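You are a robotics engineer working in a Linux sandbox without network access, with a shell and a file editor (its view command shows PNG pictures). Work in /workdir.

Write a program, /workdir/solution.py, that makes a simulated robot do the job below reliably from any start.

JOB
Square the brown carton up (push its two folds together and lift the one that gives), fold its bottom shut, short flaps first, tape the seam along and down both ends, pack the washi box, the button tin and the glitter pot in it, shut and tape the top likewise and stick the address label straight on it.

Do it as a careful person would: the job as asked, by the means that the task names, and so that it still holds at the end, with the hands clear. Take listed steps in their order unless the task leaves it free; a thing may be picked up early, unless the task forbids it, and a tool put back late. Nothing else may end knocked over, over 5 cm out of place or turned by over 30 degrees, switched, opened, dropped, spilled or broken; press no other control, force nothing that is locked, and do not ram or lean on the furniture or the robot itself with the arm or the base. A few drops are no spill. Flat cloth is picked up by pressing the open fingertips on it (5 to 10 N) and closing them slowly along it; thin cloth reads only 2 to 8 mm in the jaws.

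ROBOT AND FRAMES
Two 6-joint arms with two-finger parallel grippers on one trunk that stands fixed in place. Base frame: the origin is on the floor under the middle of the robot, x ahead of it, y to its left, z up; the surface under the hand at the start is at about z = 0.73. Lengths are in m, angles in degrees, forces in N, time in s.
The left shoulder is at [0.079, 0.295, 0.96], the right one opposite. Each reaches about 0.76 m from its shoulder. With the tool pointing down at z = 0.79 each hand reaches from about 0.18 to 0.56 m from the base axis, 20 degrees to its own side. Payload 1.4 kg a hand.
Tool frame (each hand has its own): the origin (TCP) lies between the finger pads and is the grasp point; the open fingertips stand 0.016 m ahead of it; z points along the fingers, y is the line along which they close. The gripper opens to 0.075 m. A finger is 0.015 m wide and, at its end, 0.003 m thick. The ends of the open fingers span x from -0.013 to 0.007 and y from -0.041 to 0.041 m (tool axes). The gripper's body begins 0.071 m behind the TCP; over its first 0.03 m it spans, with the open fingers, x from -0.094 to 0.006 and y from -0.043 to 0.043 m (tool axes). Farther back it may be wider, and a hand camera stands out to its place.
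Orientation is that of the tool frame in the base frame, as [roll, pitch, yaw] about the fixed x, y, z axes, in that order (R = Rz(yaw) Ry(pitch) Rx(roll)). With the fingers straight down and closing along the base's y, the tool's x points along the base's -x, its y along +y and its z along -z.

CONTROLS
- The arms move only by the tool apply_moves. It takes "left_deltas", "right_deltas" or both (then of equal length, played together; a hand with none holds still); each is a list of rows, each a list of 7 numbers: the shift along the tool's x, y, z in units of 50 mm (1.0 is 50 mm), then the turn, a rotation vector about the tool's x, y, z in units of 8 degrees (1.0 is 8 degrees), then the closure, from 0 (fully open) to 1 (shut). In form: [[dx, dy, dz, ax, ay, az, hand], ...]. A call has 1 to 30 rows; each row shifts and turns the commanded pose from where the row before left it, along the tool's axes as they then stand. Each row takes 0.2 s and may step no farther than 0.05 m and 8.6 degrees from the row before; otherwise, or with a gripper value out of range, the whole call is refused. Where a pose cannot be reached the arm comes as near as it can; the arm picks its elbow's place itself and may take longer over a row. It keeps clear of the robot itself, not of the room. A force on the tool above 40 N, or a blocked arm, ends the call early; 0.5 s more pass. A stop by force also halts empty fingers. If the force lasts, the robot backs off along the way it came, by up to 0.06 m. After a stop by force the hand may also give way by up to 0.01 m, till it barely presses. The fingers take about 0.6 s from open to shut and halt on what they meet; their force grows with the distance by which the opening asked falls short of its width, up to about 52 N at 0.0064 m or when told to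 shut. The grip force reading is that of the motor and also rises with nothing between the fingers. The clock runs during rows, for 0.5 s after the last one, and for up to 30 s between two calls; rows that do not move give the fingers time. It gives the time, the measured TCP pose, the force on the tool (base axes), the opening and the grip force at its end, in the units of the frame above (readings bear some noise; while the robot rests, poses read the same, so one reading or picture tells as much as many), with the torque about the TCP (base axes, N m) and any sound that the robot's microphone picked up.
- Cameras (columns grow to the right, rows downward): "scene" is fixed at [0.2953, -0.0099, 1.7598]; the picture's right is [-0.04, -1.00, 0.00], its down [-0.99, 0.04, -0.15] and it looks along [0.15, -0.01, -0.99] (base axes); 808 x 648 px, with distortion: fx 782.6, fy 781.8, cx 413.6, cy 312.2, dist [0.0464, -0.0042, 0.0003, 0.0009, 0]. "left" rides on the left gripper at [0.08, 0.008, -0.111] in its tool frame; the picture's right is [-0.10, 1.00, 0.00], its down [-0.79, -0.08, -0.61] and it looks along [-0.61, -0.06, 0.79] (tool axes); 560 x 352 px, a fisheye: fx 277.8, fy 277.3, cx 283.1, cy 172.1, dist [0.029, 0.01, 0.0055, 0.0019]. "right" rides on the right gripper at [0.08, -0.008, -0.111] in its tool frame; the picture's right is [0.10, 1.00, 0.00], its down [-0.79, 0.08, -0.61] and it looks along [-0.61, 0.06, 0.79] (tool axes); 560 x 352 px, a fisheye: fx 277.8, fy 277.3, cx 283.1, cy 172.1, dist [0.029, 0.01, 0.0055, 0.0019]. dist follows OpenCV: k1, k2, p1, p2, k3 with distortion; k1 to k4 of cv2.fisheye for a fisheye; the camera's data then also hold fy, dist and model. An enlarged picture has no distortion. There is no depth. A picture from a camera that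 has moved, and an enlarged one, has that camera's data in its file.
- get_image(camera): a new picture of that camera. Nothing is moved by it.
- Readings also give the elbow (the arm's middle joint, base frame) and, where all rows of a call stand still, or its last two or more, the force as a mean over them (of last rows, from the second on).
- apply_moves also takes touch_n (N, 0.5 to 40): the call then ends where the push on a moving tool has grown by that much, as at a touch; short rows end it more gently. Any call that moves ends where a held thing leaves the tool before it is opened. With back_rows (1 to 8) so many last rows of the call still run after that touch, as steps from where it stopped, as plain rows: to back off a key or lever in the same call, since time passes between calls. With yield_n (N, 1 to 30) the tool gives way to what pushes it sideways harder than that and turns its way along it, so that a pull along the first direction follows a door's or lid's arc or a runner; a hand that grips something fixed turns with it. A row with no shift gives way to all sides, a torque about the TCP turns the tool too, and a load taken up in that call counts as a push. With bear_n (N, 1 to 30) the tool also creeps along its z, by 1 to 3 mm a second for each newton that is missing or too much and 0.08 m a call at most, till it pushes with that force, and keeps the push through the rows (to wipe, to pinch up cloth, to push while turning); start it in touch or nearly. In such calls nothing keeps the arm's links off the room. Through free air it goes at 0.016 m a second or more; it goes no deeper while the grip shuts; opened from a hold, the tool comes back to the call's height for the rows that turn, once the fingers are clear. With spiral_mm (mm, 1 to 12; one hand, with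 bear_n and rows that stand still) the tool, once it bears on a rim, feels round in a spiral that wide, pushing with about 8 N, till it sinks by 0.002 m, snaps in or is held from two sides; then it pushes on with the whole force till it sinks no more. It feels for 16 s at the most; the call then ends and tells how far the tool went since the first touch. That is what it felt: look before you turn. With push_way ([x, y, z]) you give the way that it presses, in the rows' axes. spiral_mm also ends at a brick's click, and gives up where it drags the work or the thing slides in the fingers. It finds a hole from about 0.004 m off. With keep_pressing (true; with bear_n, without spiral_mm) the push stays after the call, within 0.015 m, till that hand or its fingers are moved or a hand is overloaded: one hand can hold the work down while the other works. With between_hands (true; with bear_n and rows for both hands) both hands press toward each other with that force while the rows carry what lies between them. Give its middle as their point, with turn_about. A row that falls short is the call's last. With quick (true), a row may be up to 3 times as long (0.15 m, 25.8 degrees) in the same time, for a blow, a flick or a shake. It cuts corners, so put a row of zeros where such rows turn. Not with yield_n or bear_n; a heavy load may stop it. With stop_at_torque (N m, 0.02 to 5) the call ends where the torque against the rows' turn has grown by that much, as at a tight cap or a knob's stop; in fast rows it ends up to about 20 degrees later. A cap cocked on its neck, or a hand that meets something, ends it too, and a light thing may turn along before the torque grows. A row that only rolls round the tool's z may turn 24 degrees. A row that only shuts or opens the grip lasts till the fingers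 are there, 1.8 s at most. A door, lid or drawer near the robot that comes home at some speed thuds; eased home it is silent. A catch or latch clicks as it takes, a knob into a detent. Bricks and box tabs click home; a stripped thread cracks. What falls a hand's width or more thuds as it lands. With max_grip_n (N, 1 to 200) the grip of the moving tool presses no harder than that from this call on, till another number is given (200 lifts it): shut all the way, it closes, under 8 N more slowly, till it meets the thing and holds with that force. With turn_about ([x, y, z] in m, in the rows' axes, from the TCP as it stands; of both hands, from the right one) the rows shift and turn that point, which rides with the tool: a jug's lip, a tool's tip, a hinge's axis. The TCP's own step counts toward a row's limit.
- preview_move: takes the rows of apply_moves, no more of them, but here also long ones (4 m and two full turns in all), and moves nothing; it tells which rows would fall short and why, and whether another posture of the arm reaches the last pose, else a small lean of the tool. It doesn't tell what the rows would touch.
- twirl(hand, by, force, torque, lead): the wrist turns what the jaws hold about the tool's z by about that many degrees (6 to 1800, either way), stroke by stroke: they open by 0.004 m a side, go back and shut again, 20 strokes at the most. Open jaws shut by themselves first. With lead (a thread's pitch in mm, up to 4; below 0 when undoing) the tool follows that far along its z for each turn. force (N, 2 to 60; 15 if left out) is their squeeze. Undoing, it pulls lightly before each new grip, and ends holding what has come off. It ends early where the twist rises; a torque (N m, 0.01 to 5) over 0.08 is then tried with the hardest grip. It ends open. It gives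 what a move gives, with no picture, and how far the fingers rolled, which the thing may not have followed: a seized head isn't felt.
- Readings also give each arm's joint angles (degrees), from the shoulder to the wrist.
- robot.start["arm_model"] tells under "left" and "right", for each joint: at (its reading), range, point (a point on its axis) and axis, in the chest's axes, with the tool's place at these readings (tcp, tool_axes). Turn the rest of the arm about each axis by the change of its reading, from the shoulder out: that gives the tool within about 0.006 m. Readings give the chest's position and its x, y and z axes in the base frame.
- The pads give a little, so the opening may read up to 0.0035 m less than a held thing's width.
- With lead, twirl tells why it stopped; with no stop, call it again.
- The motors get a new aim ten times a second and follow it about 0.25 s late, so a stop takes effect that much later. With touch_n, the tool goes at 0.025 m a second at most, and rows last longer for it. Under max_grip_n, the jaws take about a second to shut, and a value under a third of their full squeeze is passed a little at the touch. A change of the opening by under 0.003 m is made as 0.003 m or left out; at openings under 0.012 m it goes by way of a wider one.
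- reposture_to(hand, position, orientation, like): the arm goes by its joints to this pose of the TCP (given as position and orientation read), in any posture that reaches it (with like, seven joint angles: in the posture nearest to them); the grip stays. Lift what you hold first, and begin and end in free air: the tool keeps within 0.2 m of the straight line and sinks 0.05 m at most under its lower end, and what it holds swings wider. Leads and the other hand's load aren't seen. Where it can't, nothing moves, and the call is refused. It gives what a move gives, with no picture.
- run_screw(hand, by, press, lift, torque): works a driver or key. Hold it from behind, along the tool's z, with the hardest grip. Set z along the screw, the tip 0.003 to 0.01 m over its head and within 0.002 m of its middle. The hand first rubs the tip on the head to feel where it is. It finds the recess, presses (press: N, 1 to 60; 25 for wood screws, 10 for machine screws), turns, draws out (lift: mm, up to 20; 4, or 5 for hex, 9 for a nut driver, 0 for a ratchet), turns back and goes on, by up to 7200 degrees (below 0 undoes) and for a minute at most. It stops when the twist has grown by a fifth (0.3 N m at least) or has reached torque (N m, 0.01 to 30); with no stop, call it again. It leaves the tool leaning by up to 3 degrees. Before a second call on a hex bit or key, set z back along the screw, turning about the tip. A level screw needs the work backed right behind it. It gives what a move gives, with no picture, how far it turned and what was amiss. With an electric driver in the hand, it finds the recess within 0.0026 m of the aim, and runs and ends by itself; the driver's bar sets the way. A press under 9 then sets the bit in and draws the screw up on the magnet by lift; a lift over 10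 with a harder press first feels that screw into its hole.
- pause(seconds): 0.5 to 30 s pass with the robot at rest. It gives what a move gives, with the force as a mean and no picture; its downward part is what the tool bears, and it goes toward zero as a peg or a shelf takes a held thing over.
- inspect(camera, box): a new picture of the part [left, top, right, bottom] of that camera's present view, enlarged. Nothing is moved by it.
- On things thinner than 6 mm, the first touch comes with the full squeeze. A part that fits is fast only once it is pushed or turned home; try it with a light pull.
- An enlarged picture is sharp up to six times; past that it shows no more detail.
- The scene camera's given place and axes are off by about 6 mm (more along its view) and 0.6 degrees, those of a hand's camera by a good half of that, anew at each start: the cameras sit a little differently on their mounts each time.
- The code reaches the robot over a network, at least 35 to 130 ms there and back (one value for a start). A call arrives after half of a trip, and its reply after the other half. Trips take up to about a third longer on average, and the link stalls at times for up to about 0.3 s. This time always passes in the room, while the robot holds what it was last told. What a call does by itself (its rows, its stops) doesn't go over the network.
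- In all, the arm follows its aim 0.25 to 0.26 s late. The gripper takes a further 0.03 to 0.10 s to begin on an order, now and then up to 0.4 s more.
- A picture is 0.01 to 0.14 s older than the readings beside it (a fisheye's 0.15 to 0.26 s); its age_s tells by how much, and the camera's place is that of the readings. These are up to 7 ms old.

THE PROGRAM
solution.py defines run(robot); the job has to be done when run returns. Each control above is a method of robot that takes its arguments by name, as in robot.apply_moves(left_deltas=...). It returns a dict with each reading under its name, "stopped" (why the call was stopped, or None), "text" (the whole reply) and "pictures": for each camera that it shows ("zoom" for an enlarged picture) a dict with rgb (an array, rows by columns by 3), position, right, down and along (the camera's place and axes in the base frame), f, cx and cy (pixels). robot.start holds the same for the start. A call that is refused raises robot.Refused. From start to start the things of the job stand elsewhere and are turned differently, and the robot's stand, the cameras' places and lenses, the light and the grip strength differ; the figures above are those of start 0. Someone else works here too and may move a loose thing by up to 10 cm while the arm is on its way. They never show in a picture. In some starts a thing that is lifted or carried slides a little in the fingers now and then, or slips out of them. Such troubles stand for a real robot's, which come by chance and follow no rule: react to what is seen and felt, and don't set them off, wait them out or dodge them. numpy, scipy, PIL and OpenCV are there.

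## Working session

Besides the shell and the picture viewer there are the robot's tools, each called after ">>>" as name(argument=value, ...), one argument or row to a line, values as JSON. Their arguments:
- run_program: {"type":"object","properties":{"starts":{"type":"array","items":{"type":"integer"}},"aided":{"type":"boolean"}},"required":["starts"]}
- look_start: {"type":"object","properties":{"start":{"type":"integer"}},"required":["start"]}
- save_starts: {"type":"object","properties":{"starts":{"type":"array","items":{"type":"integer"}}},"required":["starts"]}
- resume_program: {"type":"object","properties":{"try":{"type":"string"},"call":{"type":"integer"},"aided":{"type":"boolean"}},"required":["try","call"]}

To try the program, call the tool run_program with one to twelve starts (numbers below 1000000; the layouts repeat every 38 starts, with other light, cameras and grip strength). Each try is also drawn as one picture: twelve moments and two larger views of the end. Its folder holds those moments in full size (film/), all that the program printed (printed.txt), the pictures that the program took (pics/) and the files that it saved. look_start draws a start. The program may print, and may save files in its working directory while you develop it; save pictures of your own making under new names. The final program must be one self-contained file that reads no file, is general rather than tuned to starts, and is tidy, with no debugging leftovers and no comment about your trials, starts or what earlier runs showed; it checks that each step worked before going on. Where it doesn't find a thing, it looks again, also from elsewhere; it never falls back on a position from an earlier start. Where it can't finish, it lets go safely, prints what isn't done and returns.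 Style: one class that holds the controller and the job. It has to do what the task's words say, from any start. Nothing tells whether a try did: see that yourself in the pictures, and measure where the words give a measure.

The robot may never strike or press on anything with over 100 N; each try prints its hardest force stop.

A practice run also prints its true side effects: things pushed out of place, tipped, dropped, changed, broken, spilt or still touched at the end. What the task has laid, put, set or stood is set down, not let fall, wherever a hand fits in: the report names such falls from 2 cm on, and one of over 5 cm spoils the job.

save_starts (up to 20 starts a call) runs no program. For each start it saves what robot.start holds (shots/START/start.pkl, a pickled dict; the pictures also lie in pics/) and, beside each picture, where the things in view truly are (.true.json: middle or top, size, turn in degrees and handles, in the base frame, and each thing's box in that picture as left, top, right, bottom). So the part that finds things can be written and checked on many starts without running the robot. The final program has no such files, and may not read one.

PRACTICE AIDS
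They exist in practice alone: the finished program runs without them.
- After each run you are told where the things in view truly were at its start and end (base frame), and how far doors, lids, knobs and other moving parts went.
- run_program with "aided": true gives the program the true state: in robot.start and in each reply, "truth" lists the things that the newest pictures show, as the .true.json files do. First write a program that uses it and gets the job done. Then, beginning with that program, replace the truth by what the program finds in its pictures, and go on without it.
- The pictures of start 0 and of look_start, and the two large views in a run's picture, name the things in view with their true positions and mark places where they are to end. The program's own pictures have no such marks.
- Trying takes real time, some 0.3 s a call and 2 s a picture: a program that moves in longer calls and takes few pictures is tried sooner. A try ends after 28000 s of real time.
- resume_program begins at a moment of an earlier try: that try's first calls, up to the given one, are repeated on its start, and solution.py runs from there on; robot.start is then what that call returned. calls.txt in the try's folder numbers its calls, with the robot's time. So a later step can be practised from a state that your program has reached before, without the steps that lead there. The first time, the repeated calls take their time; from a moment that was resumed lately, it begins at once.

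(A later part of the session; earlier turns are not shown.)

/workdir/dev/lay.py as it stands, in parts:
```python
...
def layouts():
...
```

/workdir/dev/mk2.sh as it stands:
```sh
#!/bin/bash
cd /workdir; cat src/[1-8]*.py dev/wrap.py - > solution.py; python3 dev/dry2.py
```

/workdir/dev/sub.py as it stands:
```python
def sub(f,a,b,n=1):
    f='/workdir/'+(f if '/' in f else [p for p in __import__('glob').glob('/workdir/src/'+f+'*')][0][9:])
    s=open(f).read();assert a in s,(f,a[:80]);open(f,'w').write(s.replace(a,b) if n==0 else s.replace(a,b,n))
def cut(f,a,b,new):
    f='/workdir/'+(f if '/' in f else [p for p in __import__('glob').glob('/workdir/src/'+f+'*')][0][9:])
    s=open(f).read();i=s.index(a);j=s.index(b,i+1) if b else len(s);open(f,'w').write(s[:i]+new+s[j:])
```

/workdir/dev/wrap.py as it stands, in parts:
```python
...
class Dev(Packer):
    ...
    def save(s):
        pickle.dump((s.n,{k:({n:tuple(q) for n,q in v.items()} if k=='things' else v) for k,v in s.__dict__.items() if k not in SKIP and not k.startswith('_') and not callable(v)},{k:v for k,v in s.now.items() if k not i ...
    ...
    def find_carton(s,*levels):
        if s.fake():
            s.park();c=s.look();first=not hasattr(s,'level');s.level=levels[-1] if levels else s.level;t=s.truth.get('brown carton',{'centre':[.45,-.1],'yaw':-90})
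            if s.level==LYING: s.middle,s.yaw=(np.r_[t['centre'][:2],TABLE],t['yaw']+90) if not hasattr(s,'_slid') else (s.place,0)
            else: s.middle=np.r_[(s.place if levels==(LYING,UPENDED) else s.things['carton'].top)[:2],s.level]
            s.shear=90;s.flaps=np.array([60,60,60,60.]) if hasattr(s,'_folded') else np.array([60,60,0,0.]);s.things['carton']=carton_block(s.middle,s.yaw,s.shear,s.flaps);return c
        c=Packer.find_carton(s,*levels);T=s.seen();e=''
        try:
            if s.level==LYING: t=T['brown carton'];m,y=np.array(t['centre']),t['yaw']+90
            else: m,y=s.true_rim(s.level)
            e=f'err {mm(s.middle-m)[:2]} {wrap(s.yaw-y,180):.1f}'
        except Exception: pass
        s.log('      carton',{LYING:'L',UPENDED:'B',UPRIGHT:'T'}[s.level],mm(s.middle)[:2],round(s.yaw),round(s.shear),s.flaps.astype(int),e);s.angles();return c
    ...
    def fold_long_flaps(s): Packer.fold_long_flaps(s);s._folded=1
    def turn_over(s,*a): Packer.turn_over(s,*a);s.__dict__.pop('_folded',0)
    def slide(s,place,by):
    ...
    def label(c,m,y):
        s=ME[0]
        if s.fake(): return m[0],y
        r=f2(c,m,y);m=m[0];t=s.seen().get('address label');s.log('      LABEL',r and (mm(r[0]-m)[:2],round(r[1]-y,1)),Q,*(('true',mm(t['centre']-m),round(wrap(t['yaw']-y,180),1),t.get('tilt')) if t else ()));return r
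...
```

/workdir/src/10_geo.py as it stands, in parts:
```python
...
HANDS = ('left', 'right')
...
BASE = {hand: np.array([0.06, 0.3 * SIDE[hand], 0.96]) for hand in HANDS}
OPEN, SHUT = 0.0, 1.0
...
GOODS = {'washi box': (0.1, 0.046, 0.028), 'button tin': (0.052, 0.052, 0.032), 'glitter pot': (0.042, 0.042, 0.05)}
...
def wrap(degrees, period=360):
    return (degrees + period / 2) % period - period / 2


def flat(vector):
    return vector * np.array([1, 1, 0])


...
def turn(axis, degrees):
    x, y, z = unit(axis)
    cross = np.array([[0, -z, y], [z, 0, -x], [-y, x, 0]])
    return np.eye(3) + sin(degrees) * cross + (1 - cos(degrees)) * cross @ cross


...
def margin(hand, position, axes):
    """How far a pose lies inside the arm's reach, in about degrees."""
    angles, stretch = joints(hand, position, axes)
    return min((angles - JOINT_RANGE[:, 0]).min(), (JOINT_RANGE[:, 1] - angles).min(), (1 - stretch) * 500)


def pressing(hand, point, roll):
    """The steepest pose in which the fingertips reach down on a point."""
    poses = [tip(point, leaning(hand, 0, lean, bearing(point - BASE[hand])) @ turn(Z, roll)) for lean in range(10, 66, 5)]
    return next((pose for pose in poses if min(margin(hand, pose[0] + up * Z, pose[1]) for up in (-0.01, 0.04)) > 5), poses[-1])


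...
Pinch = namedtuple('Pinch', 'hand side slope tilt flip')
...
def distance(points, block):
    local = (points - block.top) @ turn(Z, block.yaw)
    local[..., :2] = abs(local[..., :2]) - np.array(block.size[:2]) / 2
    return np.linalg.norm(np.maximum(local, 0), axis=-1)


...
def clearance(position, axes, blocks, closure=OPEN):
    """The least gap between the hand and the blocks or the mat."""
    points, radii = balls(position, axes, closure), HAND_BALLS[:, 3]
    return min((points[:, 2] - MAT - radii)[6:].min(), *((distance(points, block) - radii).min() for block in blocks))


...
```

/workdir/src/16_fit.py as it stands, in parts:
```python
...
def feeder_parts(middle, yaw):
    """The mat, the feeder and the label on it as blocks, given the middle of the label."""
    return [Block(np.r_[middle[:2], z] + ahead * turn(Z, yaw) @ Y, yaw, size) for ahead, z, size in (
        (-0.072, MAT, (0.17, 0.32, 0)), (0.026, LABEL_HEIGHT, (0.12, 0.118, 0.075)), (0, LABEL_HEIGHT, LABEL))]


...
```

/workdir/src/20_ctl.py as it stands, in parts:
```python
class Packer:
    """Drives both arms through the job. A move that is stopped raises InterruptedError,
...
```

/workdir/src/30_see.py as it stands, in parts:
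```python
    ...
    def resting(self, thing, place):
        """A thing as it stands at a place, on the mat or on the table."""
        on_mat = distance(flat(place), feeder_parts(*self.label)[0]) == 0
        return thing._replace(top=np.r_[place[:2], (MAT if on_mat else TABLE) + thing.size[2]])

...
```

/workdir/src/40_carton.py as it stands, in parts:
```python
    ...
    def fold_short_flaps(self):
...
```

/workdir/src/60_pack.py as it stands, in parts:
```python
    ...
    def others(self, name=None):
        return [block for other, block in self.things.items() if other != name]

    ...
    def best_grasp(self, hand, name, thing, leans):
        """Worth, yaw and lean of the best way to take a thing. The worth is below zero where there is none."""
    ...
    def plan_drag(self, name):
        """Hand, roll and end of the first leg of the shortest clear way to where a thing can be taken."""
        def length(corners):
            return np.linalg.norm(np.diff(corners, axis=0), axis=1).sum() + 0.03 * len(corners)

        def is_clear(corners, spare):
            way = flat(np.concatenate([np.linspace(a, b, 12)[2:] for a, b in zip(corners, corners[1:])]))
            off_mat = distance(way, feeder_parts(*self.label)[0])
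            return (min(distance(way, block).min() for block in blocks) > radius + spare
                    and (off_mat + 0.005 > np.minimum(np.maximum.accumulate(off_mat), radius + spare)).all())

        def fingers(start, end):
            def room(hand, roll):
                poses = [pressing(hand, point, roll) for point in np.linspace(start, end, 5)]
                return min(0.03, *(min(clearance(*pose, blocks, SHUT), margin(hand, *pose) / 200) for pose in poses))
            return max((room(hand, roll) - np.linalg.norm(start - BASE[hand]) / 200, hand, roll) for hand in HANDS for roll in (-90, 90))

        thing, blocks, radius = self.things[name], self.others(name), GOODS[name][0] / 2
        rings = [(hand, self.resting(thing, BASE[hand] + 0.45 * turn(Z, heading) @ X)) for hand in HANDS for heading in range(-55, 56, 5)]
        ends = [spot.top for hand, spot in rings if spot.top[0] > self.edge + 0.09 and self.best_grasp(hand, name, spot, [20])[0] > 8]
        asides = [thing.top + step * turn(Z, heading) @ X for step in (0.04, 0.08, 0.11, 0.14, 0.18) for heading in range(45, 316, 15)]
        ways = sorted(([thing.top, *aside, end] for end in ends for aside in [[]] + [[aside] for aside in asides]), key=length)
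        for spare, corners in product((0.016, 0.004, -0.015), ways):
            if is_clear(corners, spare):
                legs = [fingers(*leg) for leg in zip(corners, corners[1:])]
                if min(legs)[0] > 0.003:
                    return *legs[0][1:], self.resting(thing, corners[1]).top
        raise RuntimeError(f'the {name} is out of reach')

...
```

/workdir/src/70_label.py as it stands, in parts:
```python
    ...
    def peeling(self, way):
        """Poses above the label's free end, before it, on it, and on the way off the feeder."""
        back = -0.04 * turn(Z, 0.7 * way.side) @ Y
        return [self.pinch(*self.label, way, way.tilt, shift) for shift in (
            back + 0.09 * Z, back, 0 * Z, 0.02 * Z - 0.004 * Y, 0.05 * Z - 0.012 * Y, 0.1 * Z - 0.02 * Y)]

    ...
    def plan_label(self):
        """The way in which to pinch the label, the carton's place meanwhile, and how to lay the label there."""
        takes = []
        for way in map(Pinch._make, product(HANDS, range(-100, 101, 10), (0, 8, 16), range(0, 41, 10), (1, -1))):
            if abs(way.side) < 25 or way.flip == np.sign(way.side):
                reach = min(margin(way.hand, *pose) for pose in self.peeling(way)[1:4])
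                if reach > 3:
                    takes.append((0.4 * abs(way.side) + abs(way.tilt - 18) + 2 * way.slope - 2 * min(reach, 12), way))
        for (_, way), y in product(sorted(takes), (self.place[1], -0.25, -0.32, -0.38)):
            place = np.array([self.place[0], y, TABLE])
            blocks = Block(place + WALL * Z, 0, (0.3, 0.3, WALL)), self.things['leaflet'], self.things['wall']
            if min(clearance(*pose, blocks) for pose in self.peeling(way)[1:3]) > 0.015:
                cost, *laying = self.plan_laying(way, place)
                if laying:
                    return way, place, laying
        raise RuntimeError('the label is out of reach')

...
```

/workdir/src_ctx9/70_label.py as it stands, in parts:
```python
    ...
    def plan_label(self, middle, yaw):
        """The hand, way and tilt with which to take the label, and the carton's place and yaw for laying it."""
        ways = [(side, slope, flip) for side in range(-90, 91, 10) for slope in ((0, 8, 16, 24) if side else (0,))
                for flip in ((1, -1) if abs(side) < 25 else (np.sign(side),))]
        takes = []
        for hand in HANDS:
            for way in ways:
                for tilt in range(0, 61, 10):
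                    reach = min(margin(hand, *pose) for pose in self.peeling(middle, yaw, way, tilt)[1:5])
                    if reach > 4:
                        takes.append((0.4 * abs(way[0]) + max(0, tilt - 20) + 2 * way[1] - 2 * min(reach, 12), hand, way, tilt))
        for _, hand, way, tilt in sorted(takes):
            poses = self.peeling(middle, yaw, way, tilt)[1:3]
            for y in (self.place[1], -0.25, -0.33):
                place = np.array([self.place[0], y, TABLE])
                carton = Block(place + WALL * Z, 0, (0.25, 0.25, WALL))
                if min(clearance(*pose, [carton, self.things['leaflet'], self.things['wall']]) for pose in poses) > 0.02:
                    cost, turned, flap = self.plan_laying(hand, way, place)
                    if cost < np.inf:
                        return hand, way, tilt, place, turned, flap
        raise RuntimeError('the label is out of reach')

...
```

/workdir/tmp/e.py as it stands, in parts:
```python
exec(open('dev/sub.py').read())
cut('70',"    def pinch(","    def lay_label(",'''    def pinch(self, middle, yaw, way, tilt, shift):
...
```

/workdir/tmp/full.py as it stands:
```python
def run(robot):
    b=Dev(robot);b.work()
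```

```bash
cd /workdir && export OMP_NUM_THREADS=1 && python3 - <<'E'
exec(open('/workdir/dev/lay.py').read())
d=dict(layouts())[3]
p=Packer.__new__(Packer);p.things=dict(d['things']);p.place=d['place'];p.yaw=15;p.edge=d['edge'];p.label=d['label']
n='washi box';t=p.things[n];print(t,p.things['wall'],p.things['glitter pot'])
for h in range(-25,20,5):
    s=p.resting(t,BASE['left']+.45*turn(Z,h)@X);print(h,s.top.round(3),round(p.best_grasp('left',n,s,[20])[0]),{k[:3]:round(1000*distance(flat(s.top),b)) for k,b in p.things.items()},round(1000*distance(flat(s.top),feeder_parts(*p.label)[0])))
for y in(.26,.28,.30,.32):
  print(y,[round(1000*clearance(*pressing('left',np.array([.6,y,.764]),r),p.others(n),SHUT)) for r in(-90,-60,0,60,90)],round(1000*distance(np.array([.6,y,0]),p.things['glitter pot'])))
E
```

```text
Block(top=array([0.682, 0.234, 0.764]), yaw=132.0, size=(0.1, 0.046, 0.028)) Block(top=array([0.5 , 0.48, 1.5 ]), yaw=0, size=(1.5, 0.2, 1)) Block(top=array([0.59 , 0.206, 0.786]), yaw=135.0, size=(0.042, 0.042, 0.05))
-25 [0.468 0.11  0.764] -9 {'wal': 270, 'lea': 400, 'fee': 4, 'was': 219, 'but': 152, 'gli': 133} 0
-20 [0.483 0.146 0.764] -5 {'wal': 234, 'lea': 412, 'fee': 19, 'was': 184, 'but': 133, 'gli': 98} 0
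-15 [0.495 0.184 0.758] 13 {'wal': 196, 'lea': 430, 'fee': 37, 'was': 154, 'but': 129, 'gli': 69} 12
-10 [0.503 0.222 0.758] 17 {'wal': 158, 'lea': 453, 'fee': 59, 'was': 132, 'but': 139, 'gli': 59} 33
-5 [0.508 0.261 0.758] -17 {'wal': 119, 'lea': 482, 'fee': 92, 'was': 123, 'but': 161, 'gli': 76} 57
0 [0.51  0.3   0.758] -21 {'wal': 80, 'lea': 513, 'fee': 129, 'was': 129, 'but': 187, 'gli': 102} 83
5 [0.508 0.339 0.758] -17 {'wal': 41, 'lea': 547, 'fee': 168, 'was': 149, 'but': 217, 'gli': 132} 112
10 [0.503 0.378 0.758] -12 {'wal': 2, 'lea': 584, 'fee': 207, 'was': 177, 'but': 250, 'gli': 167} 143
15 [0.495 0.416 0.758] -7 {'wal': 0, 'lea': 622, 'fee': 246, 'was': 211, 'but': 286, 'gli': 205} 176
0.26 [21, 20, 17, 4, -3] 27
0.28 [2, 0, 35, -1, -9] 46
0.3 [-16, -16, 30, -19, -20] 66
0.32 [-23, -23, 10, -20, -20] 85
```

```bash
cd /workdir && export OMP_NUM_THREADS=1 && python3 - <<'E'
exec(open('dev/sub.py').read())
sub('60',"for hand in HANDS for roll in (-90, 90))","for hand in HANDS for roll in (-90, 0, 90))")
sub('60',"""        rings = [(hand, self.resting(thing, BASE[hand] + 0.45 * turn(Z, heading) @ X)) for hand in HANDS for heading in range(-55, 56, 5)]
""","""        rings = [(hand, self.resting(thing, BASE[hand] + reach * turn(Z, heading) @ X))
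                 for hand, reach, heading in product(HANDS, (0.4, 0.45), range(-55, 56, 5))]
""")
E
time python3 dev/dragplot.py 3 4 23 27 30 33 | tr '\n' ';'; python3 -c "
from PIL import Image
i=Image.open('tmp/m.png');i.resize((i.width*3//4,i.height*3//4),Image.LANCZOS).save('tmp/m.png')"
```

```text
3 left 0;3 left 0;27 left -90;27 left 0;27 left -90;30 left 0;30 left 0;33 left 90;33 left 0;4 left -90;4 left 0;23 left 0;23 left 0;23 left -90;23 left -90;
real	0m15.172s
user	0m26.383s
sys	0m0.135s
```

View /workdir/tmp/m.png

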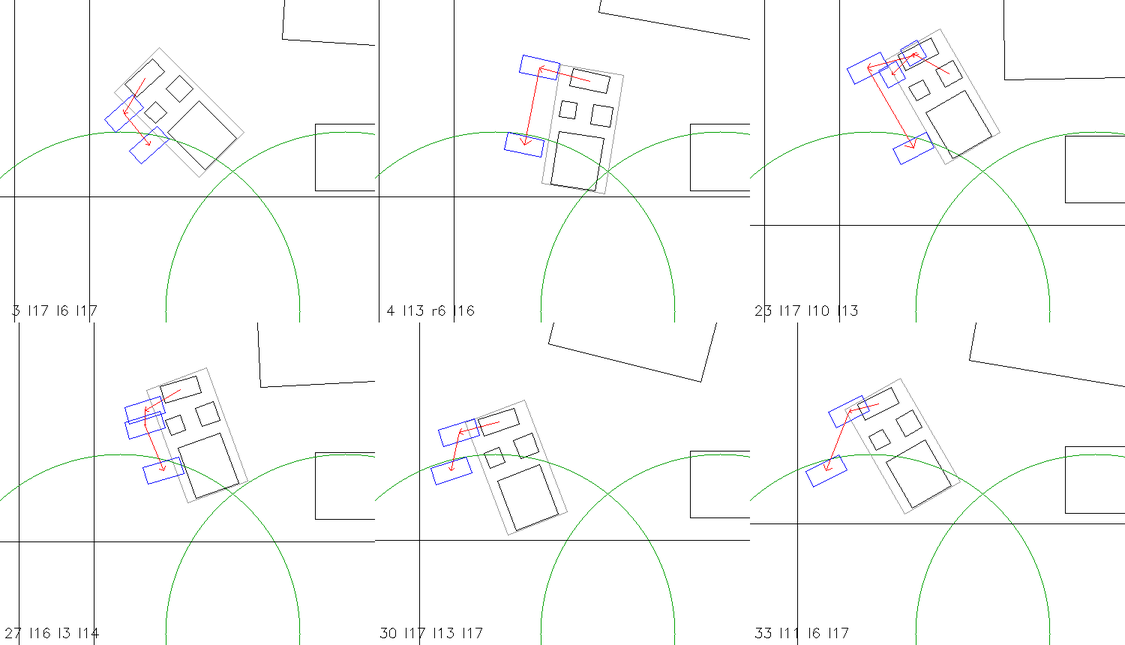

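```bash
cd /workdir && export OMP_NUM_THREADS=1 && printf "def run(robot):\n    b=Dev(robot);b.go(*b.onward('prepare'))\n" > tmp/full.py && for s in 22 3 4; do S=$s dev/mk2.sh < tmp/full.py 2>&1 | grep -v "^eased" | tail -8; done
```

```text
STOP turning the carton over did not work
dry ok 246 calls 506 s
STOP turning the carton over did not work
dry ok 246 calls 505 s
STOP turning the carton over did not work
dry ok 246 calls 506 s
```

```bash
cd /workdir && export OMP_NUM_THREADS=1 && python3 - <<'E'
exec(open('dev/sub.py').read())
sub('dev/wrap.py',"else np.array([60,60,0,0.]);","else np.array([60,60,0,0.])*hasattr(s,'_short');")
sub('dev/wrap.py',"s.__dict__.pop('_folded',0)","s.__dict__.pop('_folded',0);s.__dict__.pop('_short',0)\n    def fold_short_flaps(s): Packer.fold_short_flaps(s);s._short=1")
E
for s in 22 3 4; do S=$s dev/mk2.sh < tmp/full.py 2>&1 | grep -v "^eased" | tail -8; done
```

```text
label left 0 0 20 -1 [ 470 -150] [215.   1.  70.]
dry ok 446 calls 908 s
draw washi box
[586 290 758]
draw washi box
[503 222 758]
label left 100 16 20 1 [ 470 -250] [115.   1.  70.]
dry ok 482 calls 979 s
draw washi box
[709 181 758]
draw washi box
[503 222 758]
label right -80 0 20 -1 [ 470 -380] [15. -1.  0.]
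dry ok 475 calls 1005 s
```

```bash
cd /workdir && export OMP_NUM_THREADS=1 && cat > tmp/t.py <<'E'
exec(open('/workdir/dev/lay.py').read())
for s,d in layouts():
    if s not in(3,23,30,27,33): continue
    p=Packer.__new__(Packer);p.things=dict(d['things']);p.place=d['place'];p.yaw=15;p.edge=d['edge'];p.label=d['label']
    for n in GOODS: del p.things[n]
    print(s,p.label[0].round(3),p.label[1],'wall',round(p.things['wall'].top[1]-.06,2))
    for hand in HANDS:
      for side in range(-100,101,10):
        o=[]
        for way in map(Pinch._make,product([hand],[side],(0,8,16,24),range(0,61,10),(1,-1))):
            reach=min(margin(hand,*q) for q in p.peeling(way)[1:4])
            if reach>2:
                c=min(clearance(*q,[p.things['wall'],p.things['leaflet']]) for q in p.peeling(way)[1:3])
                o.append((2*way.slope+abs(way.tilt-18),f'sl{way.slope} t{way.tilt} f{way.flip} r{reach:.0f} c{c*1000:.0f}'))
        if o: print('  ',hand,side,' | '.join(x for _,x in sorted(o)[:3]))
E
python3 tmp/t.py
```

```text
3 [0.539 0.091 0.811] 135.0 wall 0.42
   left 40 sl0 t50 f1 r13 c27 | sl0 t60 f1 r37 c43 | sl8 t60 f1 r13 c58
   left 50 sl0 t20 f1 r9 c-18 | sl0 t30 f1 r17 c-11 | sl0 t40 f1 r24 c-1
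   left 60 sl0 t20 f1 r12 c-23 | sl0 t10 f1 r8 c-26 | sl0 t30 f1 r17 c-17
   left 70 sl0 t20 f1 r18 c-22 | sl0 t10 f-1 r3 c13 | sl0 t10 f1 r16 c-24
   left 80 sl0 t20 f1 r13 c-13 | sl0 t10 f1 r9 c-15 | sl0 t30 f1 r17 c-11
   left 90 sl8 t20 f1 r15 c3 | sl8 t10 f1 r14 c2 | sl8 t30 f1 r15 c5
   left 100 sl16 t20 f1 r16 c26 | sl8 t0 f1 r4 c24 | sl16 t10 f-1 r3 c33
23 [0.57  0.07  0.811] 120.0 wall 0.42
   left 60 sl0 t50 f1 r3 c29 | sl0 t60 f1 r25 c37 | sl8 t60 f1 r8 c52
   left 70 sl0 t20 f1 r8 c3 | sl0 t10 f1 r6 c1 | sl0 t30 f1 r12 c6
   left 80 sl0 t20 f1 r15 c2 | sl0 t10 f-1 r11 c18 | sl0 t10 f1 r14 c1
   left 90 sl0 t20 f1 r18 c7 | sl0 t10 f1 r18 c7 | sl0 t30 f1 r18 c7
   left 100 sl0 t20 f1 r3 c13 | sl0 t10 f1 r6 c20 | sl0 t0 f1 r9 c21
27 [0.521 0.069 0.811] 110.0 wall 0.41
   left 60 sl0 t60 f1 r16 c39 | sl8 t60 f1 r5 c54
   left 70 sl0 t40 f1 r11 c12 | sl0 t50 f1 r14 c16 | sl8 t40 f1 r9 c21
   left 80 sl0 t20 f1 r6 c-1 | sl0 t10 f-1 r7 c13 | sl0 t10 f1 r5 c-2
   left 90 sl0 t20 f1 r15 c-2 | sl0 t10 f1 r15 c-2 | sl0 t30 f1 r15 c-2
   left 100 sl0 t10 f1 r4 c4 | sl0 t0 f1 r8 c5 | sl8 t20 f1 r20 c5
   right -100 sl0 t10 f1 r4 c-10 | sl0 t0 f1 r4 c-10
30 [0.436 0.217 0.811] 111.0 wall 0.54
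   left 40 sl0 t60 f-1 r7 c19 | sl8 t60 f-1 r9 c33 | sl16 t60 f-1 r8 c49
   left 50 sl0 t60 f-1 r12 c2 | sl0 t60 f1 r4 c43 | sl8 t50 f-1 r3 c8
   left 60 sl0 t50 f-1 r3 c-10 | sl0 t60 f-1 r16 c-8 | sl0 t60 f1 r9 c20
   left 70 sl0 t50 f-1 r7 c-13 | sl8 t40 f-1 r10 c-10 | sl0 t60 f-1 r17 c-12
   left 80 sl0 t50 f-1 r6 c-8 | sl16 t20 f1 r11 c-10 | sl8 t40 f1 r11 c-10
   left 90 sl8 t20 f1 r6 c-18 | sl8 t10 f1 r6 c-19 | sl8 t30 f1 r6 c-16
   left 100 sl8 t20 f1 r5 c-13 | sl8 t10 f1 r6 c-13 | sl8 t30 f1 r3 c-13
   right -100 sl0 t20 f1 r15 c-2 | sl0 t10 f1 r21 c12 | sl0 t30 f1 r9 c-15
   right -90 sl0 t20 f1 r8 c3 | sl0 t10 f1 r9 c16 | sl0 t0 f1 r9 c25
33 [0.498 0.177 0.811] 120.0 wall 0.53
   left 50 sl0 t60 f1 r20 c62 | sl8 t60 f1 r15 c78 | sl16 t60 f1 r5 c86
   left 60 sl0 t50 f1 r20 c34 | sl0 t60 f1 r24 c42 | sl8 t50 f1 r19 c46
   left 70 sl0 t30 f1 r8 c11 | sl8 t20 f1 r7 c12 | sl0 t40 f1 r11 c16
   left 80 sl0 t20 f1 r3 c7 | sl0 t30 f1 r4 c9 | sl8 t20 f1 r10 c10
   left 90 sl0 t20 f1 r5 c12 | sl0 t10 f1 r5 c12 | sl0 t30 f1 r5 c7
   left 100 sl8 t20 f1 r11 c25 | sl8 t10 f1 r15 c25 | sl8 t30 f1 r8 c13
```

```bash
cd /workdir && export OMP_NUM_THREADS=1 && python3 - <<'E'
exec(open('dev/sub.py').read())
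sub('70',"range(0, 41, 10)","range(0, 61, 10)")
E
S=30 dev/mk2.sh < tmp/full.py 2>&1 | grep -v "^eased" | tail -8
```

```text
draw washi box
[596 397 758]
draw washi box
[495 416 758]
label left 60 0 60 1 [ 458 -150] [185.   1.  70.]
dry ok 460 calls 933 s
```

>>> run_program(
  starts=[41,42,61,65,66,68,71,73],
  aided=true,
)

```text
start 41: the program ran to its end; ended at 384 s after 216 calls; force stops 1, the hardest at 47 N; side effects: none; picture: runs/097_start41/film.png
truly, at the start (base frame, m): brown carton middle [0.478, -0.199, 0.732], turned -78.0 degrees; washi box middle [0.681, 0.235, 0.75], turned 132.0 degrees; brown carton inside top [0.437, -0.208, 0.813], turned -78.0 degrees; button tin middle [0.653, 0.143, 0.752], turned 145.0 degrees; glitter pot middle [0.589, 0.207, 0.761], turned 135.0 degrees; address label middle [0.539, 0.092, 0.811], turned 135.0 degrees; label feeder middle [0.521, 0.073, 0.773], turned 135.0 degrees; brown carton left bottom flap middle [0.388, -0.188, 0.738], turned to 0.0 degrees (shut 90.0, open 0.0); brown carton front bottom flap middle [0.391, -0.218, 0.732], turned to 0.0 degrees (shut 90.0, open 0.0); brown carton left wall middle [0.471, -0.17, 0.738], turned to 2.0 degrees (shut 90.0, open 0.0); card mat middle [0.59, 0.143, 0.733], turned 135.0 degrees; brown carton left top flap middle [0.554, -0.152, 0.738], turned to 0.0 degrees (shut 90.0, open 0.0); brown carton back bottom flap middle [0.425, -0.374, 0.741], turned to 0.0 degrees (shut 90.0, open 0.0); brown carton front top flap middle [0.565, -0.18, 0.732], turned to 0.0 degrees (shut 90.0, open 0.0); brown carton back wall middle [0.512, -0.355, 0.741], turned to 178.0 degrees (shut 90.0, open 0.0); brown carton back top flap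 middle [0.599, -0.336, 0.741], turned to 0.0 degrees (shut 90.0, open 0.0)
truly, at the end (base frame, m): brown carton middle [0.481, -0.122, 0.732], turned -81.0 degrees; washi box middle [0.678, 0.27, 0.75], turned 136.0 degrees; brown carton inside top [0.44, -0.13, 0.814], turned -81.0 degrees; button tin middle [0.655, 0.177, 0.752], turned 149.0 degrees; glitter pot middle [0.588, 0.236, 0.761], turned 139.0 degrees; address label middle [0.547, 0.119, 0.811], turned 139.0 degrees; label feeder middle [0.53, 0.099, 0.773], turned 139.0 degrees
truly, parts that move: brown carton left bottom flap turns from 90 (shut) to 0 (open) degrees: 0 at the start, 0 to 0 on the way, 0 at the end; brown carton front bottom flap turns from 90 (shut) to 0 (open) degrees: 0 at the start, 0 to 0.9 on the way, 0.8 at the end; brown carton left wall turns from 90 (shut) to 0 (open) degrees: 2 at the start, 2 to 67.7 on the way, 19.1 at the end; brown carton left top flap turns from 90 (shut) to 0 (open) degrees: 0 at the start, -0.9 to 0.8 on the way, 0.6 at the end; brown carton back bottom flap turns from 90 (shut) to 0 (open) degrees: 0 at the start, 0 to 0.5 on the way, 0.4 at the end; brown carton front top flap turns from 90 (shut) to 0 (open) degrees: 0 at the start, -0.5 to 1.2 on the way, 0 at the end; brown carton back wall turns from 90 (shut) to 0 (open) degrees: 178 at the start, 112.3 to 178 on the way, 160.9 at the end; brown carton back top flap turns from 90 (shut) to 0 (open) degrees: 0 at the start, 0 to 0.1 on the way, 0.1 at the end
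STOP squaring the carton did not work

start 42: the program ran to its end; ended at 54 s after 29 calls; force stops 0; side effects: none; picture: runs/097_start42/film.png
truly, at the start (base frame, m): brown carton middle [0.491, -0.227, 0.732], turned -67.0 degrees; washi box middle [0.673, 0.046, 0.75], turned 78.0 degrees; brown carton inside top [0.452, -0.243, 0.813], turned -67.0 degrees; button tin middle [0.582, 0.015, 0.752], turned 91.0 degrees; glitter pot middle [0.596, 0.104, 0.761], turned 81.0 degrees; address label middle [0.474, 0.078, 0.811], turned 81.0 degrees; brown carton left bottom flap middle [0.401, -0.232, 0.738], turned to 0.0 degrees (shut 90.0, open 0.0); brown carton front bottom flap middle [0.409, -0.262, 0.732], turned to 0.0 degrees (shut 90.0, open 0.0); brown carton left wall middle [0.479, -0.199, 0.738], turned to 2.0 degrees (shut 90.0, open 0.0); label feeder middle [0.448, 0.082, 0.773], turned 81.0 degrees; brown carton back bottom flap middle [0.471, -0.409, 0.741], turned to 0.0 degrees (shut 90.0, open 0.0); brown carton left top flap middle [0.557, -0.166, 0.738], turned to 0.0 degrees (shut 90.0, open 0.0); brown carton front top flap middle [0.573, -0.192, 0.732], turned to 0.0 degrees (shut 90.0, open 0.0); brown carton back wall middle [0.553, -0.374, 0.741], turned to 178.0 degrees (shut 90.0, open 0.0); card mat middle [0.545, 0.067, 0.733], turned 81.0 degrees; brown carton back top flap middle [0.635, -0.34, 0.741], turned to 0.0 degrees (shut 90.0, open 0.0)
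truly, at the end (base frame, m): brown carton middle [0.491, -0.227, 0.732], turned -67.0 degrees; washi box middle [0.673, 0.046, 0.75], turned 78.0 degrees; brown carton inside top [0.452, -0.243, 0.813], turned -67.0 degrees; button tin middle [0.582, 0.015, 0.752], turned 91.0 degrees; glitter pot middle [0.596, 0.104, 0.761], turned 81.0 degrees; address label middle [0.474, 0.078, 0.811], turned 81.0 degrees; label feeder middle [0.448, 0.082, 0.773], turned 81.0 degrees
truly, parts that move: brown carton left bottom flap turns from 90 (shut) to 0 (open) degrees: 0 at the start, 0 to 0 on the way, 0 at the end; brown carton front bottom flap turns from 90 (shut) to 0 (open) degrees: 0 at the start, 0 to 0 on the way, 0 at the end; brown carton left wall turns from 90 (shut) to 0 (open) degrees: 2 at the start, 2 to 2 on the way, 2 at the end; brown carton back bottom flap turns from 90 (shut) to 0 (open) degrees: 0 at the start, 0 to 0 on the way, 0 at the end; brown carton left top flap turns from 90 (shut) to 0 (open) degrees: 0 at the start, 0 to 0 on the way, 0 at the end; brown carton front top flap turns from 90 (shut) to 0 (open) degrees: 0 at the start, 0 to 0 on the way, 0 at the end; brown carton back wall turns from 90 (shut) to 0 (open) degrees: 178 at the start, 178 to 178 on the way, 178 at the end; brown carton back top flap turns from 90 (shut) to 0 (open) degrees: 0 at the start, 0 to 0 on the way, 0 at the end
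STOP the label was not found

start 61: the program ran to its end; ended at 519 s after 285 calls; force stops 2, the hardest at 40 N; side effects: none; picture: runs/097_start61/film.png
truly, at the start (base frame, m): washi box middle [0.744, 0.171, 0.75], turned 117.0 degrees; brown carton inside top [0.441, -0.195, 0.813], turned -90.0 degrees; button tin middle [0.693, 0.09, 0.752], turned 130.0 degrees; glitter pot middle [0.648, 0.167, 0.761], turned 120.0 degrees; address label middle [0.57, 0.07, 0.811], turned 120.0 degrees; brown carton left bottom flap middle [0.399, -0.165, 0.738], turned to 0.0 degrees (shut 90.0, open 0.0); brown carton front bottom flap middle [0.395, -0.195, 0.732], turned to 0.0 degrees (shut 90.0, open 0.0); brown carton left wall middle [0.484, -0.165, 0.738], turned to 2.0 degrees (shut 90.0, open 0.0); label feeder middle [0.547, 0.057, 0.773], turned 120.0 degrees; brown carton back bottom flap middle [0.395, -0.355, 0.741], turned to 0.0 degrees (shut 90.0, open 0.0); brown carton left top flap middle [0.568, -0.165, 0.738], turned to 0.0 degrees (shut 90.0, open 0.0); brown carton back wall middle [0.484, -0.355, 0.741], turned to 178.0 degrees (shut 90.0, open 0.0); brown carton front top flap middle [0.572, -0.195, 0.732], turned to 0.0 degrees (shut 90.0, open 0.0); brown carton back top flap middle [0.572, -0.355, 0.741], turned to 0.0 degrees (shut 90.0, open 0.0); card mat middle [0.632, 0.106, 0.733], turned 120.0 degrees
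truly, at the end (base frame, m): brown carton middle [0.429, -0.231, 0.859], turned -74.0 degrees; washi box middle [0.746, 0.174, 0.75], turned 117.0 degrees; brown carton inside top [0.508, -0.209, 0.901], turned -74.0 degrees; button tin middle [0.695, 0.093, 0.752], turned 130.0 degrees; glitter pot middle [0.65, 0.171, 0.761], turned 120.0 degrees; address label middle [0.572, 0.076, 0.811], turned 120.0 degrees
truly, parts that move: brown carton left bottom flap turns from 90 (shut) to 0 (open) degrees: 0 at the start, -1.6 to 109.7 on the way, 88.8 at the end; brown carton front bottom flap turns from 90 (shut) to 0 (open) degrees: 0 at the start, -5.7 to 90.3 on the way, 53 at the end; brown carton left wall turns from 90 (shut) to 0 (open) degrees: 2 at the start, 2 to 135 on the way, 87.8 at the end; brown carton back bottom flap turns from 90 (shut) to 0 (open) degrees: 0 at the start, -13.2 to 56.7 on the way, 28.3 at the end; brown carton left top flap turns from 90 (shut) to 0 (open) degrees: 0 at the start, -1.4 to 2.9 on the way, 1.3 at the end; brown carton back wall turns from 90 (shut) to 0 (open) degrees: 178 at the start, 45 to 178 on the way, 92.2 at the end; brown carton front top flap turns from 90 (shut) to 0 (open) degrees: 0 at the start, -12.6 to 3.4 on the way, 0.4 at the end; brown carton back top flap turns from 90 (shut) to 0 (open) degrees: 0 at the start, 0 to 18.1 on the way, 8.2 at the end
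STOP folding the long flaps did not work

start 65: the program ran to its end; ended at 804 s after 392 calls; force stops 0; side effects: none; picture: runs/097_start65/film.png
truly, at the start (base frame, m): brown carton middle [0.496, -0.191, 0.732], turned -81.0 degrees; washi box middle [0.71, 0.138, 0.75], turned 107.0 degrees; brown carton inside top [0.455, -0.198, 0.813], turned -81.0 degrees; button tin middle [0.646, 0.067, 0.752], turned 120.0 degrees; glitter pot middle [0.615, 0.151, 0.761], turned 110.0 degrees; address label middle [0.521, 0.069, 0.811], turned 110.0 degrees; label feeder middle [0.496, 0.06, 0.773], turned 110.0 degrees; brown carton left bottom flap middle [0.408, -0.176, 0.738], turned to 0.0 degrees (shut 90.0, open 0.0); brown carton front bottom flap middle [0.409, -0.206, 0.732], turned to 0.0 degrees (shut 90.0, open 0.0); brown carton left wall middle [0.491, -0.162, 0.738], turned to 2.0 degrees (shut 90.0, open 0.0); brown carton back bottom flap middle [0.435, -0.364, 0.741], turned to 0.0 degrees (shut 90.0, open 0.0); brown carton back wall middle [0.522, -0.349, 0.741], turned to 178.0 degrees (shut 90.0, open 0.0); card mat middle [0.588, 0.093, 0.733], turned 110.0 degrees; brown carton left top flap middle [0.575, -0.148, 0.738], turned to 0.0 degrees (shut 90.0, open 0.0); brown carton front top flap middle [0.584, -0.177, 0.732], turned to 0.0 degrees (shut 90.0, open 0.0); brown carton back top flap middle [0.61, -0.335, 0.741], turned to 0.0 degrees (shut 90.0, open 0.0)
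truly, at the end (base frame, m): brown carton middle [0.348, -0.338, 0.78], turned 89.0 degrees; washi box middle [0.731, 0.14, 0.75], turned 109.0 degrees; brown carton inside top [0.43, -0.34, 0.738], turned 89.0 degrees; button tin middle [0.658, 0.069, 0.752], turned 122.0 degrees; glitter pot middle [0.625, 0.153, 0.761], turned 112.0 degrees; address label middle [0.538, 0.069, 0.811], turned 114.0 degrees; label feeder middle [0.514, 0.059, 0.773], turned 114.0 degrees
truly, parts that move: brown carton left bottom flap turns from 90 (shut) to 0 (open) degrees: 0 at the start, 0 to 134.7 on the way, 90 at the end; brown carton front bottom flap turns from 90 (shut) to 0 (open) degrees: 0 at the start, -1.5 to 90.3 on the way, 90.3 at the end; brown carton left wall turns from 90 (shut) to 0 (open) degrees: 2 at the start, 2 to 135 on the way, 88.7 at the end; brown carton back bottom flap turns from 90 (shut) to 0 (open) degrees: 0 at the start, -21.8 to 90.3 on the way, 90.3 at the end; brown carton back wall turns from 90 (shut) to 0 (open) degrees: 178 at the start, 45 to 178 on the way, 91.3 at the end; brown carton left top flap turns from 90 (shut) to 0 (open) degrees: 0 at the start, 0 to 0 on the way, -0 at the end; brown carton front top flap turns from 90 (shut) to 0 (open) degrees: 0 at the start, -12.3 to 10.6 on the way, 1.2 at the end; brown carton back top flap turns from 90 (shut) to 0 (open) degrees: 0 at the start, -3.4 to 11.1 on the way, -0.4 at the end
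STOP the washi box is not in the carton

start 66: the program ran to its end; ended at 1841 s after 942 calls; force stops 3, the hardest at 45 N; side effects: swap gun on the floor; picture: runs/097_start66/film.png
truly, at the start (base frame, m): brown carton middle [0.471, -0.135, 0.732], turned -67.0 degrees; washi box middle [0.658, 0.101, 0.75], turned 71.0 degrees; brown carton inside top [0.432, -0.151, 0.813], turned -67.0 degrees; button tin middle [0.564, 0.081, 0.752], turned 84.0 degrees; glitter pot middle [0.588, 0.167, 0.761], turned 74.0 degrees; address label middle [0.464, 0.156, 0.811], turned 74.0 degrees; label feeder middle [0.439, 0.163, 0.773], turned 74.0 degrees; brown carton left bottom flap middle [0.381, -0.14, 0.738], turned to 0.0 degrees (shut 90.0, open 0.0); brown carton front bottom flap middle [0.389, -0.169, 0.732], turned to 0.0 degrees (shut 90.0, open 0.0); brown carton left wall middle [0.459, -0.107, 0.738], turned to 2.0 degrees (shut 90.0, open 0.0); card mat middle [0.533, 0.136, 0.733], turned 74.0 degrees; brown carton back bottom flap middle [0.45, -0.316, 0.741], turned to 0.0 degrees (shut 90.0, open 0.0); brown carton left top flap middle [0.538, -0.074, 0.738], turned to 0.0 degrees (shut 90.0, open 0.0); brown carton front top flap middle [0.553, -0.1, 0.732], turned to 0.0 degrees (shut 90.0, open 0.0); brown carton back wall middle [0.532, -0.282, 0.741], turned to 178.0 degrees (shut 90.0, open 0.0); brown carton back top flap middle [0.614, -0.248, 0.741], turned to 0.0 degrees (shut 90.0, open 0.0)
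truly, at the end (base frame, m): brown carton middle [0.536, -0.137, 0.78], turned -80.0 degrees; brown carton inside top [0.455, -0.152, 0.738], turned -80.0 degrees; glitter pot middle [0.43, -0.153, 0.759], turned -37.0 degrees; address label middle [0.435, -0.146, 0.83], turned 9.0 degrees; label feeder middle [0.439, 0.162, 0.773], turned 74.0 degrees; card mat middle [0.533, 0.136, 0.733], turned 74.0 degrees
truly, parts that move: brown carton left bottom flap turns from 90 (shut) to 0 (open) degrees: 0 at the start, 0 to 125.5 on the way, 89.7 at the end; brown carton front bottom flap turns from 90 (shut) to 0 (open) degrees: 0 at the start, -1.5 to 90.3 on the way, 90 at the end; brown carton left wall turns from 90 (shut) to 0 (open) degrees: 2 at the start, 2 to 135 on the way, 90.4 at the end; brown carton back bottom flap turns from 90 (shut) to 0 (open) degrees: 0 at the start, -20 to 90.3 on the way, 90 at the end; brown carton left top flap turns from 90 (shut) to 0 (open) degrees: 0 at the start, 0 to 113.7 on the way, 89.9 at the end; brown carton front top flap turns from 90 (shut) to 0 (open) degrees: 0 at the start, -7 to 90.3 on the way, 90.1 at the end; brown carton back wall turns from 90 (shut) to 0 (open) degrees: 178 at the start, 45 to 178 on the way, 89.6 at the end; brown carton back top flap turns from 90 (shut) to 0 (open) degrees: 0 at the start, -4.1 to 90.3 on the way, 90.2 at the end
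STOP the tape gun was not found

start 68: the program ran to its end; ended at 655 s after 335 calls; force stops 0; side effects: none; picture: runs/097_start68/film.png
truly, at the start (base frame, m): washi box middle [0.624, 0.29, 0.75], turned 108.0 degrees; brown carton inside top [0.447, -0.052, 0.813], turned -109.0 degrees; button tin middle [0.561, 0.218, 0.752], turned 121.0 degrees; glitter pot middle [0.528, 0.302, 0.761], turned 111.0 degrees; address label middle [0.436, 0.217, 0.811], turned 111.0 degrees; label feeder middle [0.412, 0.208, 0.773], turned 111.0 degrees; brown carton back bottom flap middle [0.351, -0.189, 0.741], turned to 0.0 degrees (shut 90.0, open 0.0); brown carton front bottom flap middle [0.403, -0.037, 0.732], turned to 0.0 degrees (shut 90.0, open 0.0); brown carton left bottom flap middle [0.416, -0.01, 0.738], turned to 0.0 degrees (shut 90.0, open 0.0); brown carton back wall middle [0.436, -0.217, 0.741], turned to 178.0 degrees (shut 90.0, open 0.0); brown carton left wall middle [0.496, -0.037, 0.738], turned to 2.0 degrees (shut 90.0, open 0.0); card mat middle [0.503, 0.243, 0.733], turned 111.0 degrees; brown carton back top flap middle [0.52, -0.246, 0.741], turned to 0.0 degrees (shut 90.0, open 0.0); brown carton front top flap middle [0.571, -0.094, 0.732], turned to 0.0 degrees (shut 90.0, open 0.0); brown carton left top flap middle [0.577, -0.064, 0.738], turned to 0.0 degrees (shut 90.0, open 0.0)
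truly, at the end (base frame, m): brown carton middle [0.342, -0.335, 0.78], turned 91.0 degrees; washi box middle [0.624, 0.29, 0.75], turned 108.0 degrees; brown carton inside top [0.424, -0.334, 0.738], turned 91.0 degrees; button tin middle [0.561, 0.218, 0.752], turned 121.0 degrees; glitter pot middle [0.528, 0.302, 0.761], turned 111.0 degrees; address label middle [0.436, 0.217, 0.811], turned 111.0 degrees; label feeder middle [0.412, 0.208, 0.773], turned 111.0 degrees; card mat middle [0.503, 0.243, 0.733], turned 111.0 degrees; brown carton front top flap middle [0.343, -0.335, 0.869], turned to 1.1 degrees (shut 90.0, open 0.0)
truly, parts that move: brown carton back bottom flap turns from 90 (shut) to 0 (open) degrees: 0 at the start, -19.8 to 90.3 on the way, 90.3 at the end; brown carton front bottom flap turns from 90 (shut) to 0 (open) degrees: 0 at the start, -1.5 to 90.3 on the way, 90.3 at the end; brown carton left bottom flap turns from 90 (shut) to 0 (open) degrees: 0 at the start, 0 to 128 on the way, 90 at the end; brown carton back wall turns from 90 (shut) to 0 (open) degrees: 178 at the start, 45 to 178 on the way, 89.9 at the end; brown carton left wall turns from 90 (shut) to 0 (open) degrees: 2 at the start, 2 to 135 on the way, 90.1 at the end; brown carton back top flap turns from 90 (shut) to 0 (open) degrees: 0 at the start, -3.8 to 9.1 on the way, -0.9 at the end; brown carton front top flap turns from 90 (shut) to 0 (open) degrees: 0 at the start, -4.5 to 5.2 on the way, 1.1 at the end; brown carton left top flap turns from 90 (shut) to 0 (open) degrees: 0 at the start, 0 to 0 on the way, -0 at the end
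STOP the label was not found

start 71: the program ran to its end; ended at 436 s after 231 calls; force stops 0; side effects: none; picture: runs/097_start71/film.png
truly, at the start (base frame, m): brown carton middle [0.482, -0.089, 0.732], turned -76.0 degrees; washi box middle [0.673, 0.278, 0.75], turned 117.0 degrees; brown carton inside top [0.441, -0.099, 0.813], turned -76.0 degrees; button tin middle [0.622, 0.196, 0.752], turned 130.0 degrees; glitter pot middle [0.577, 0.274, 0.761], turned 120.0 degrees; address label middle [0.498, 0.177, 0.811], turned 120.0 degrees; label feeder middle [0.476, 0.164, 0.773], turned 120.0 degrees; brown carton left bottom flap middle [0.392, -0.081, 0.738], turned to 0.0 degrees (shut 90.0, open 0.0); brown carton front bottom flap middle [0.396, -0.111, 0.732], turned to 0.0 degrees (shut 90.0, open 0.0); card mat middle [0.561, 0.213, 0.733], turned 120.0 degrees; brown carton left wall middle [0.474, -0.06, 0.738], turned to 2.0 degrees (shut 90.0, open 0.0); brown carton back bottom flap middle [0.436, -0.266, 0.741], turned to 0.0 degrees (shut 90.0, open 0.0); brown carton left top flap middle [0.556, -0.038, 0.738], turned to 0.0 degrees (shut 90.0, open 0.0); brown carton front top flap middle [0.568, -0.067, 0.732], turned to 0.0 degrees (shut 90.0, open 0.0); brown carton back wall middle [0.522, -0.244, 0.741], turned to 178.0 degrees (shut 90.0, open 0.0); brown carton back top flap middle [0.608, -0.221, 0.741], turned to 0.0 degrees (shut 90.0, open 0.0)
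truly, at the end (base frame, m): brown carton middle [0.417, -0.159, 0.859], turned -56.0 degrees; washi box middle [0.673, 0.278, 0.75], turned 117.0 degrees; brown carton inside top [0.485, -0.113, 0.901], turned -56.0 degrees; button tin middle [0.622, 0.196, 0.752], turned 130.0 degrees; glitter pot middle [0.577, 0.274, 0.761], turned 120.0 degrees; address label middle [0.498, 0.177, 0.811], turned 120.0 degrees; label feeder middle [0.476, 0.164, 0.773], turned 120.0 degrees; brown carton left bottom flap middle [0.435, -0.051, 0.944], turned to -1.3 degrees (shut 90.0, open 0.0); brown carton left wall middle [0.436, -0.052, 0.859], turned to 65.0 degrees (shut 90.0, open 0.0); card mat middle [0.561, 0.213, 0.733], turned 120.0 degrees
truly, parts that move: brown carton left bottom flap turns from 90 (shut) to 0 (open) degrees: 0 at the start, -1.4 to 0 on the way, -1.3 at the end; brown carton front bottom flap turns from 90 (shut) to 0 (open) degrees: 0 at the start, -0.7 to 0.1 on the way, -0.7 at the end; brown carton left wall turns from 90 (shut) to 0 (open) degrees: 2 at the start, 2 to 135 on the way, 65 at the end; brown carton back bottom flap turns from 90 (shut) to 0 (open) degrees: 0 at the start, -21.8 to 9.5 on the way, -1.1 at the end; brown carton left top flap turns from 90 (shut) to 0 (open) degrees: 0 at the start, 0 to 0 on the way, 0 at the end; brown carton front top flap turns from 90 (shut) to 0 (open) degrees: 0 at the start, 0 to 1 on the way, 0.7 at the end; brown carton back wall turns from 90 (shut) to 0 (open) degrees: 178 at the start, 45 to 178 on the way, 115 at the end; brown carton back top flap turns from 90 (shut) to 0 (open) degrees: 0 at the start, -0.2 to 0.1 on the way, 0.1 at the end
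STOP the carton could not be brought into place

start 73: the program ran to its end; ended at 748 s after 363 calls; force stops 0; side effects: none; picture: runs/097_start73/film.png
truly, at the start (base frame, m): brown carton middle [0.433, -0.107, 0.732], turned -63.0 degrees; washi box middle [0.671, 0.209, 0.75], turned 91.0 degrees; brown carton inside top [0.396, -0.126, 0.813], turned -63.0 degrees; button tin middle [0.59, 0.157, 0.752], turned 104.0 degrees; glitter pot middle [0.583, 0.247, 0.761], turned 94.0 degrees; address label middle [0.47, 0.194, 0.811], turned 94.0 degrees; label feeder middle [0.444, 0.192, 0.773], turned 94.0 degrees; brown carton left bottom flap middle [0.344, -0.118, 0.738], turned to 0.0 degrees (shut 90.0, open 0.0); brown carton front bottom flap middle [0.354, -0.147, 0.732], turned to 0.0 degrees (shut 90.0, open 0.0); brown carton left wall middle [0.42, -0.08, 0.738], turned to 2.0 degrees (shut 90.0, open 0.0); card mat middle [0.541, 0.199, 0.733], turned 94.0 degrees; brown carton left top flap middle [0.496, -0.042, 0.738], turned to 0.0 degrees (shut 90.0, open 0.0); brown carton back bottom flap middle [0.426, -0.29, 0.741], turned to 0.0 degrees (shut 90.0, open 0.0); brown carton front top flap middle [0.513, -0.067, 0.732], turned to 0.0 degrees (shut 90.0, open 0.0); brown carton back wall middle [0.505, -0.25, 0.741], turned to 178.0 degrees (shut 90.0, open 0.0); brown carton back top flap middle [0.585, -0.21, 0.741], turned to 0.0 degrees (shut 90.0, open 0.0)
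truly, at the end (base frame, m): brown carton middle [0.355, -0.345, 0.78], turned 92.0 degrees; washi box middle [0.722, 0.111, 0.756], turned 87.0 degrees; brown carton inside top [0.437, -0.342, 0.738], turned 92.0 degrees; button tin middle [0.59, 0.157, 0.752], turned 104.0 degrees; glitter pot middle [0.583, 0.247, 0.761], turned 94.0 degrees; address label middle [0.47, 0.193, 0.811], turned 94.0 degrees; label feeder middle [0.444, 0.191, 0.773], turned 94.0 degrees; card mat middle [0.542, 0.199, 0.733], turned 94.0 degrees
truly, parts that move: brown carton left bottom flap turns from 90 (shut) to 0 (open) degrees: 0 at the start, 0 to 130.6 on the way, 90 at the end; brown carton front bottom flap turns from 90 (shut) to 0 (open) degrees: 0 at the start, -1.4 to 90.3 on the way, 90.3 at the end; brown carton left wall turns from 90 (shut) to 0 (open) degrees: 2 at the start, 2 to 135 on the way, 89.7 at the end; brown carton left top flap turns from 90 (shut) to 0 (open) degrees: 0 at the start, -1.5 to 2.9 on the way, -1.4 at the end; brown carton back bottom flap turns from 90 (shut) to 0 (open) degrees: 0 at the start, -18.9 to 90.3 on the way, 90.3 at the end; brown carton front top flap turns from 90 (shut) to 0 (open) degrees: 0 at the start, -12.8 to 3.6 on the way, 1.2 at the end; brown carton back wall turns from 90 (shut) to 0 (open) degrees: 178 at the start, 45 to 178 on the way, 90.3 at the end; brown carton back top flap turns from 90 (shut) to 0 (open) degrees: 0 at the start, 0 to 18.1 on the way, 5.7 at the end
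STOP the washi box was not found
```

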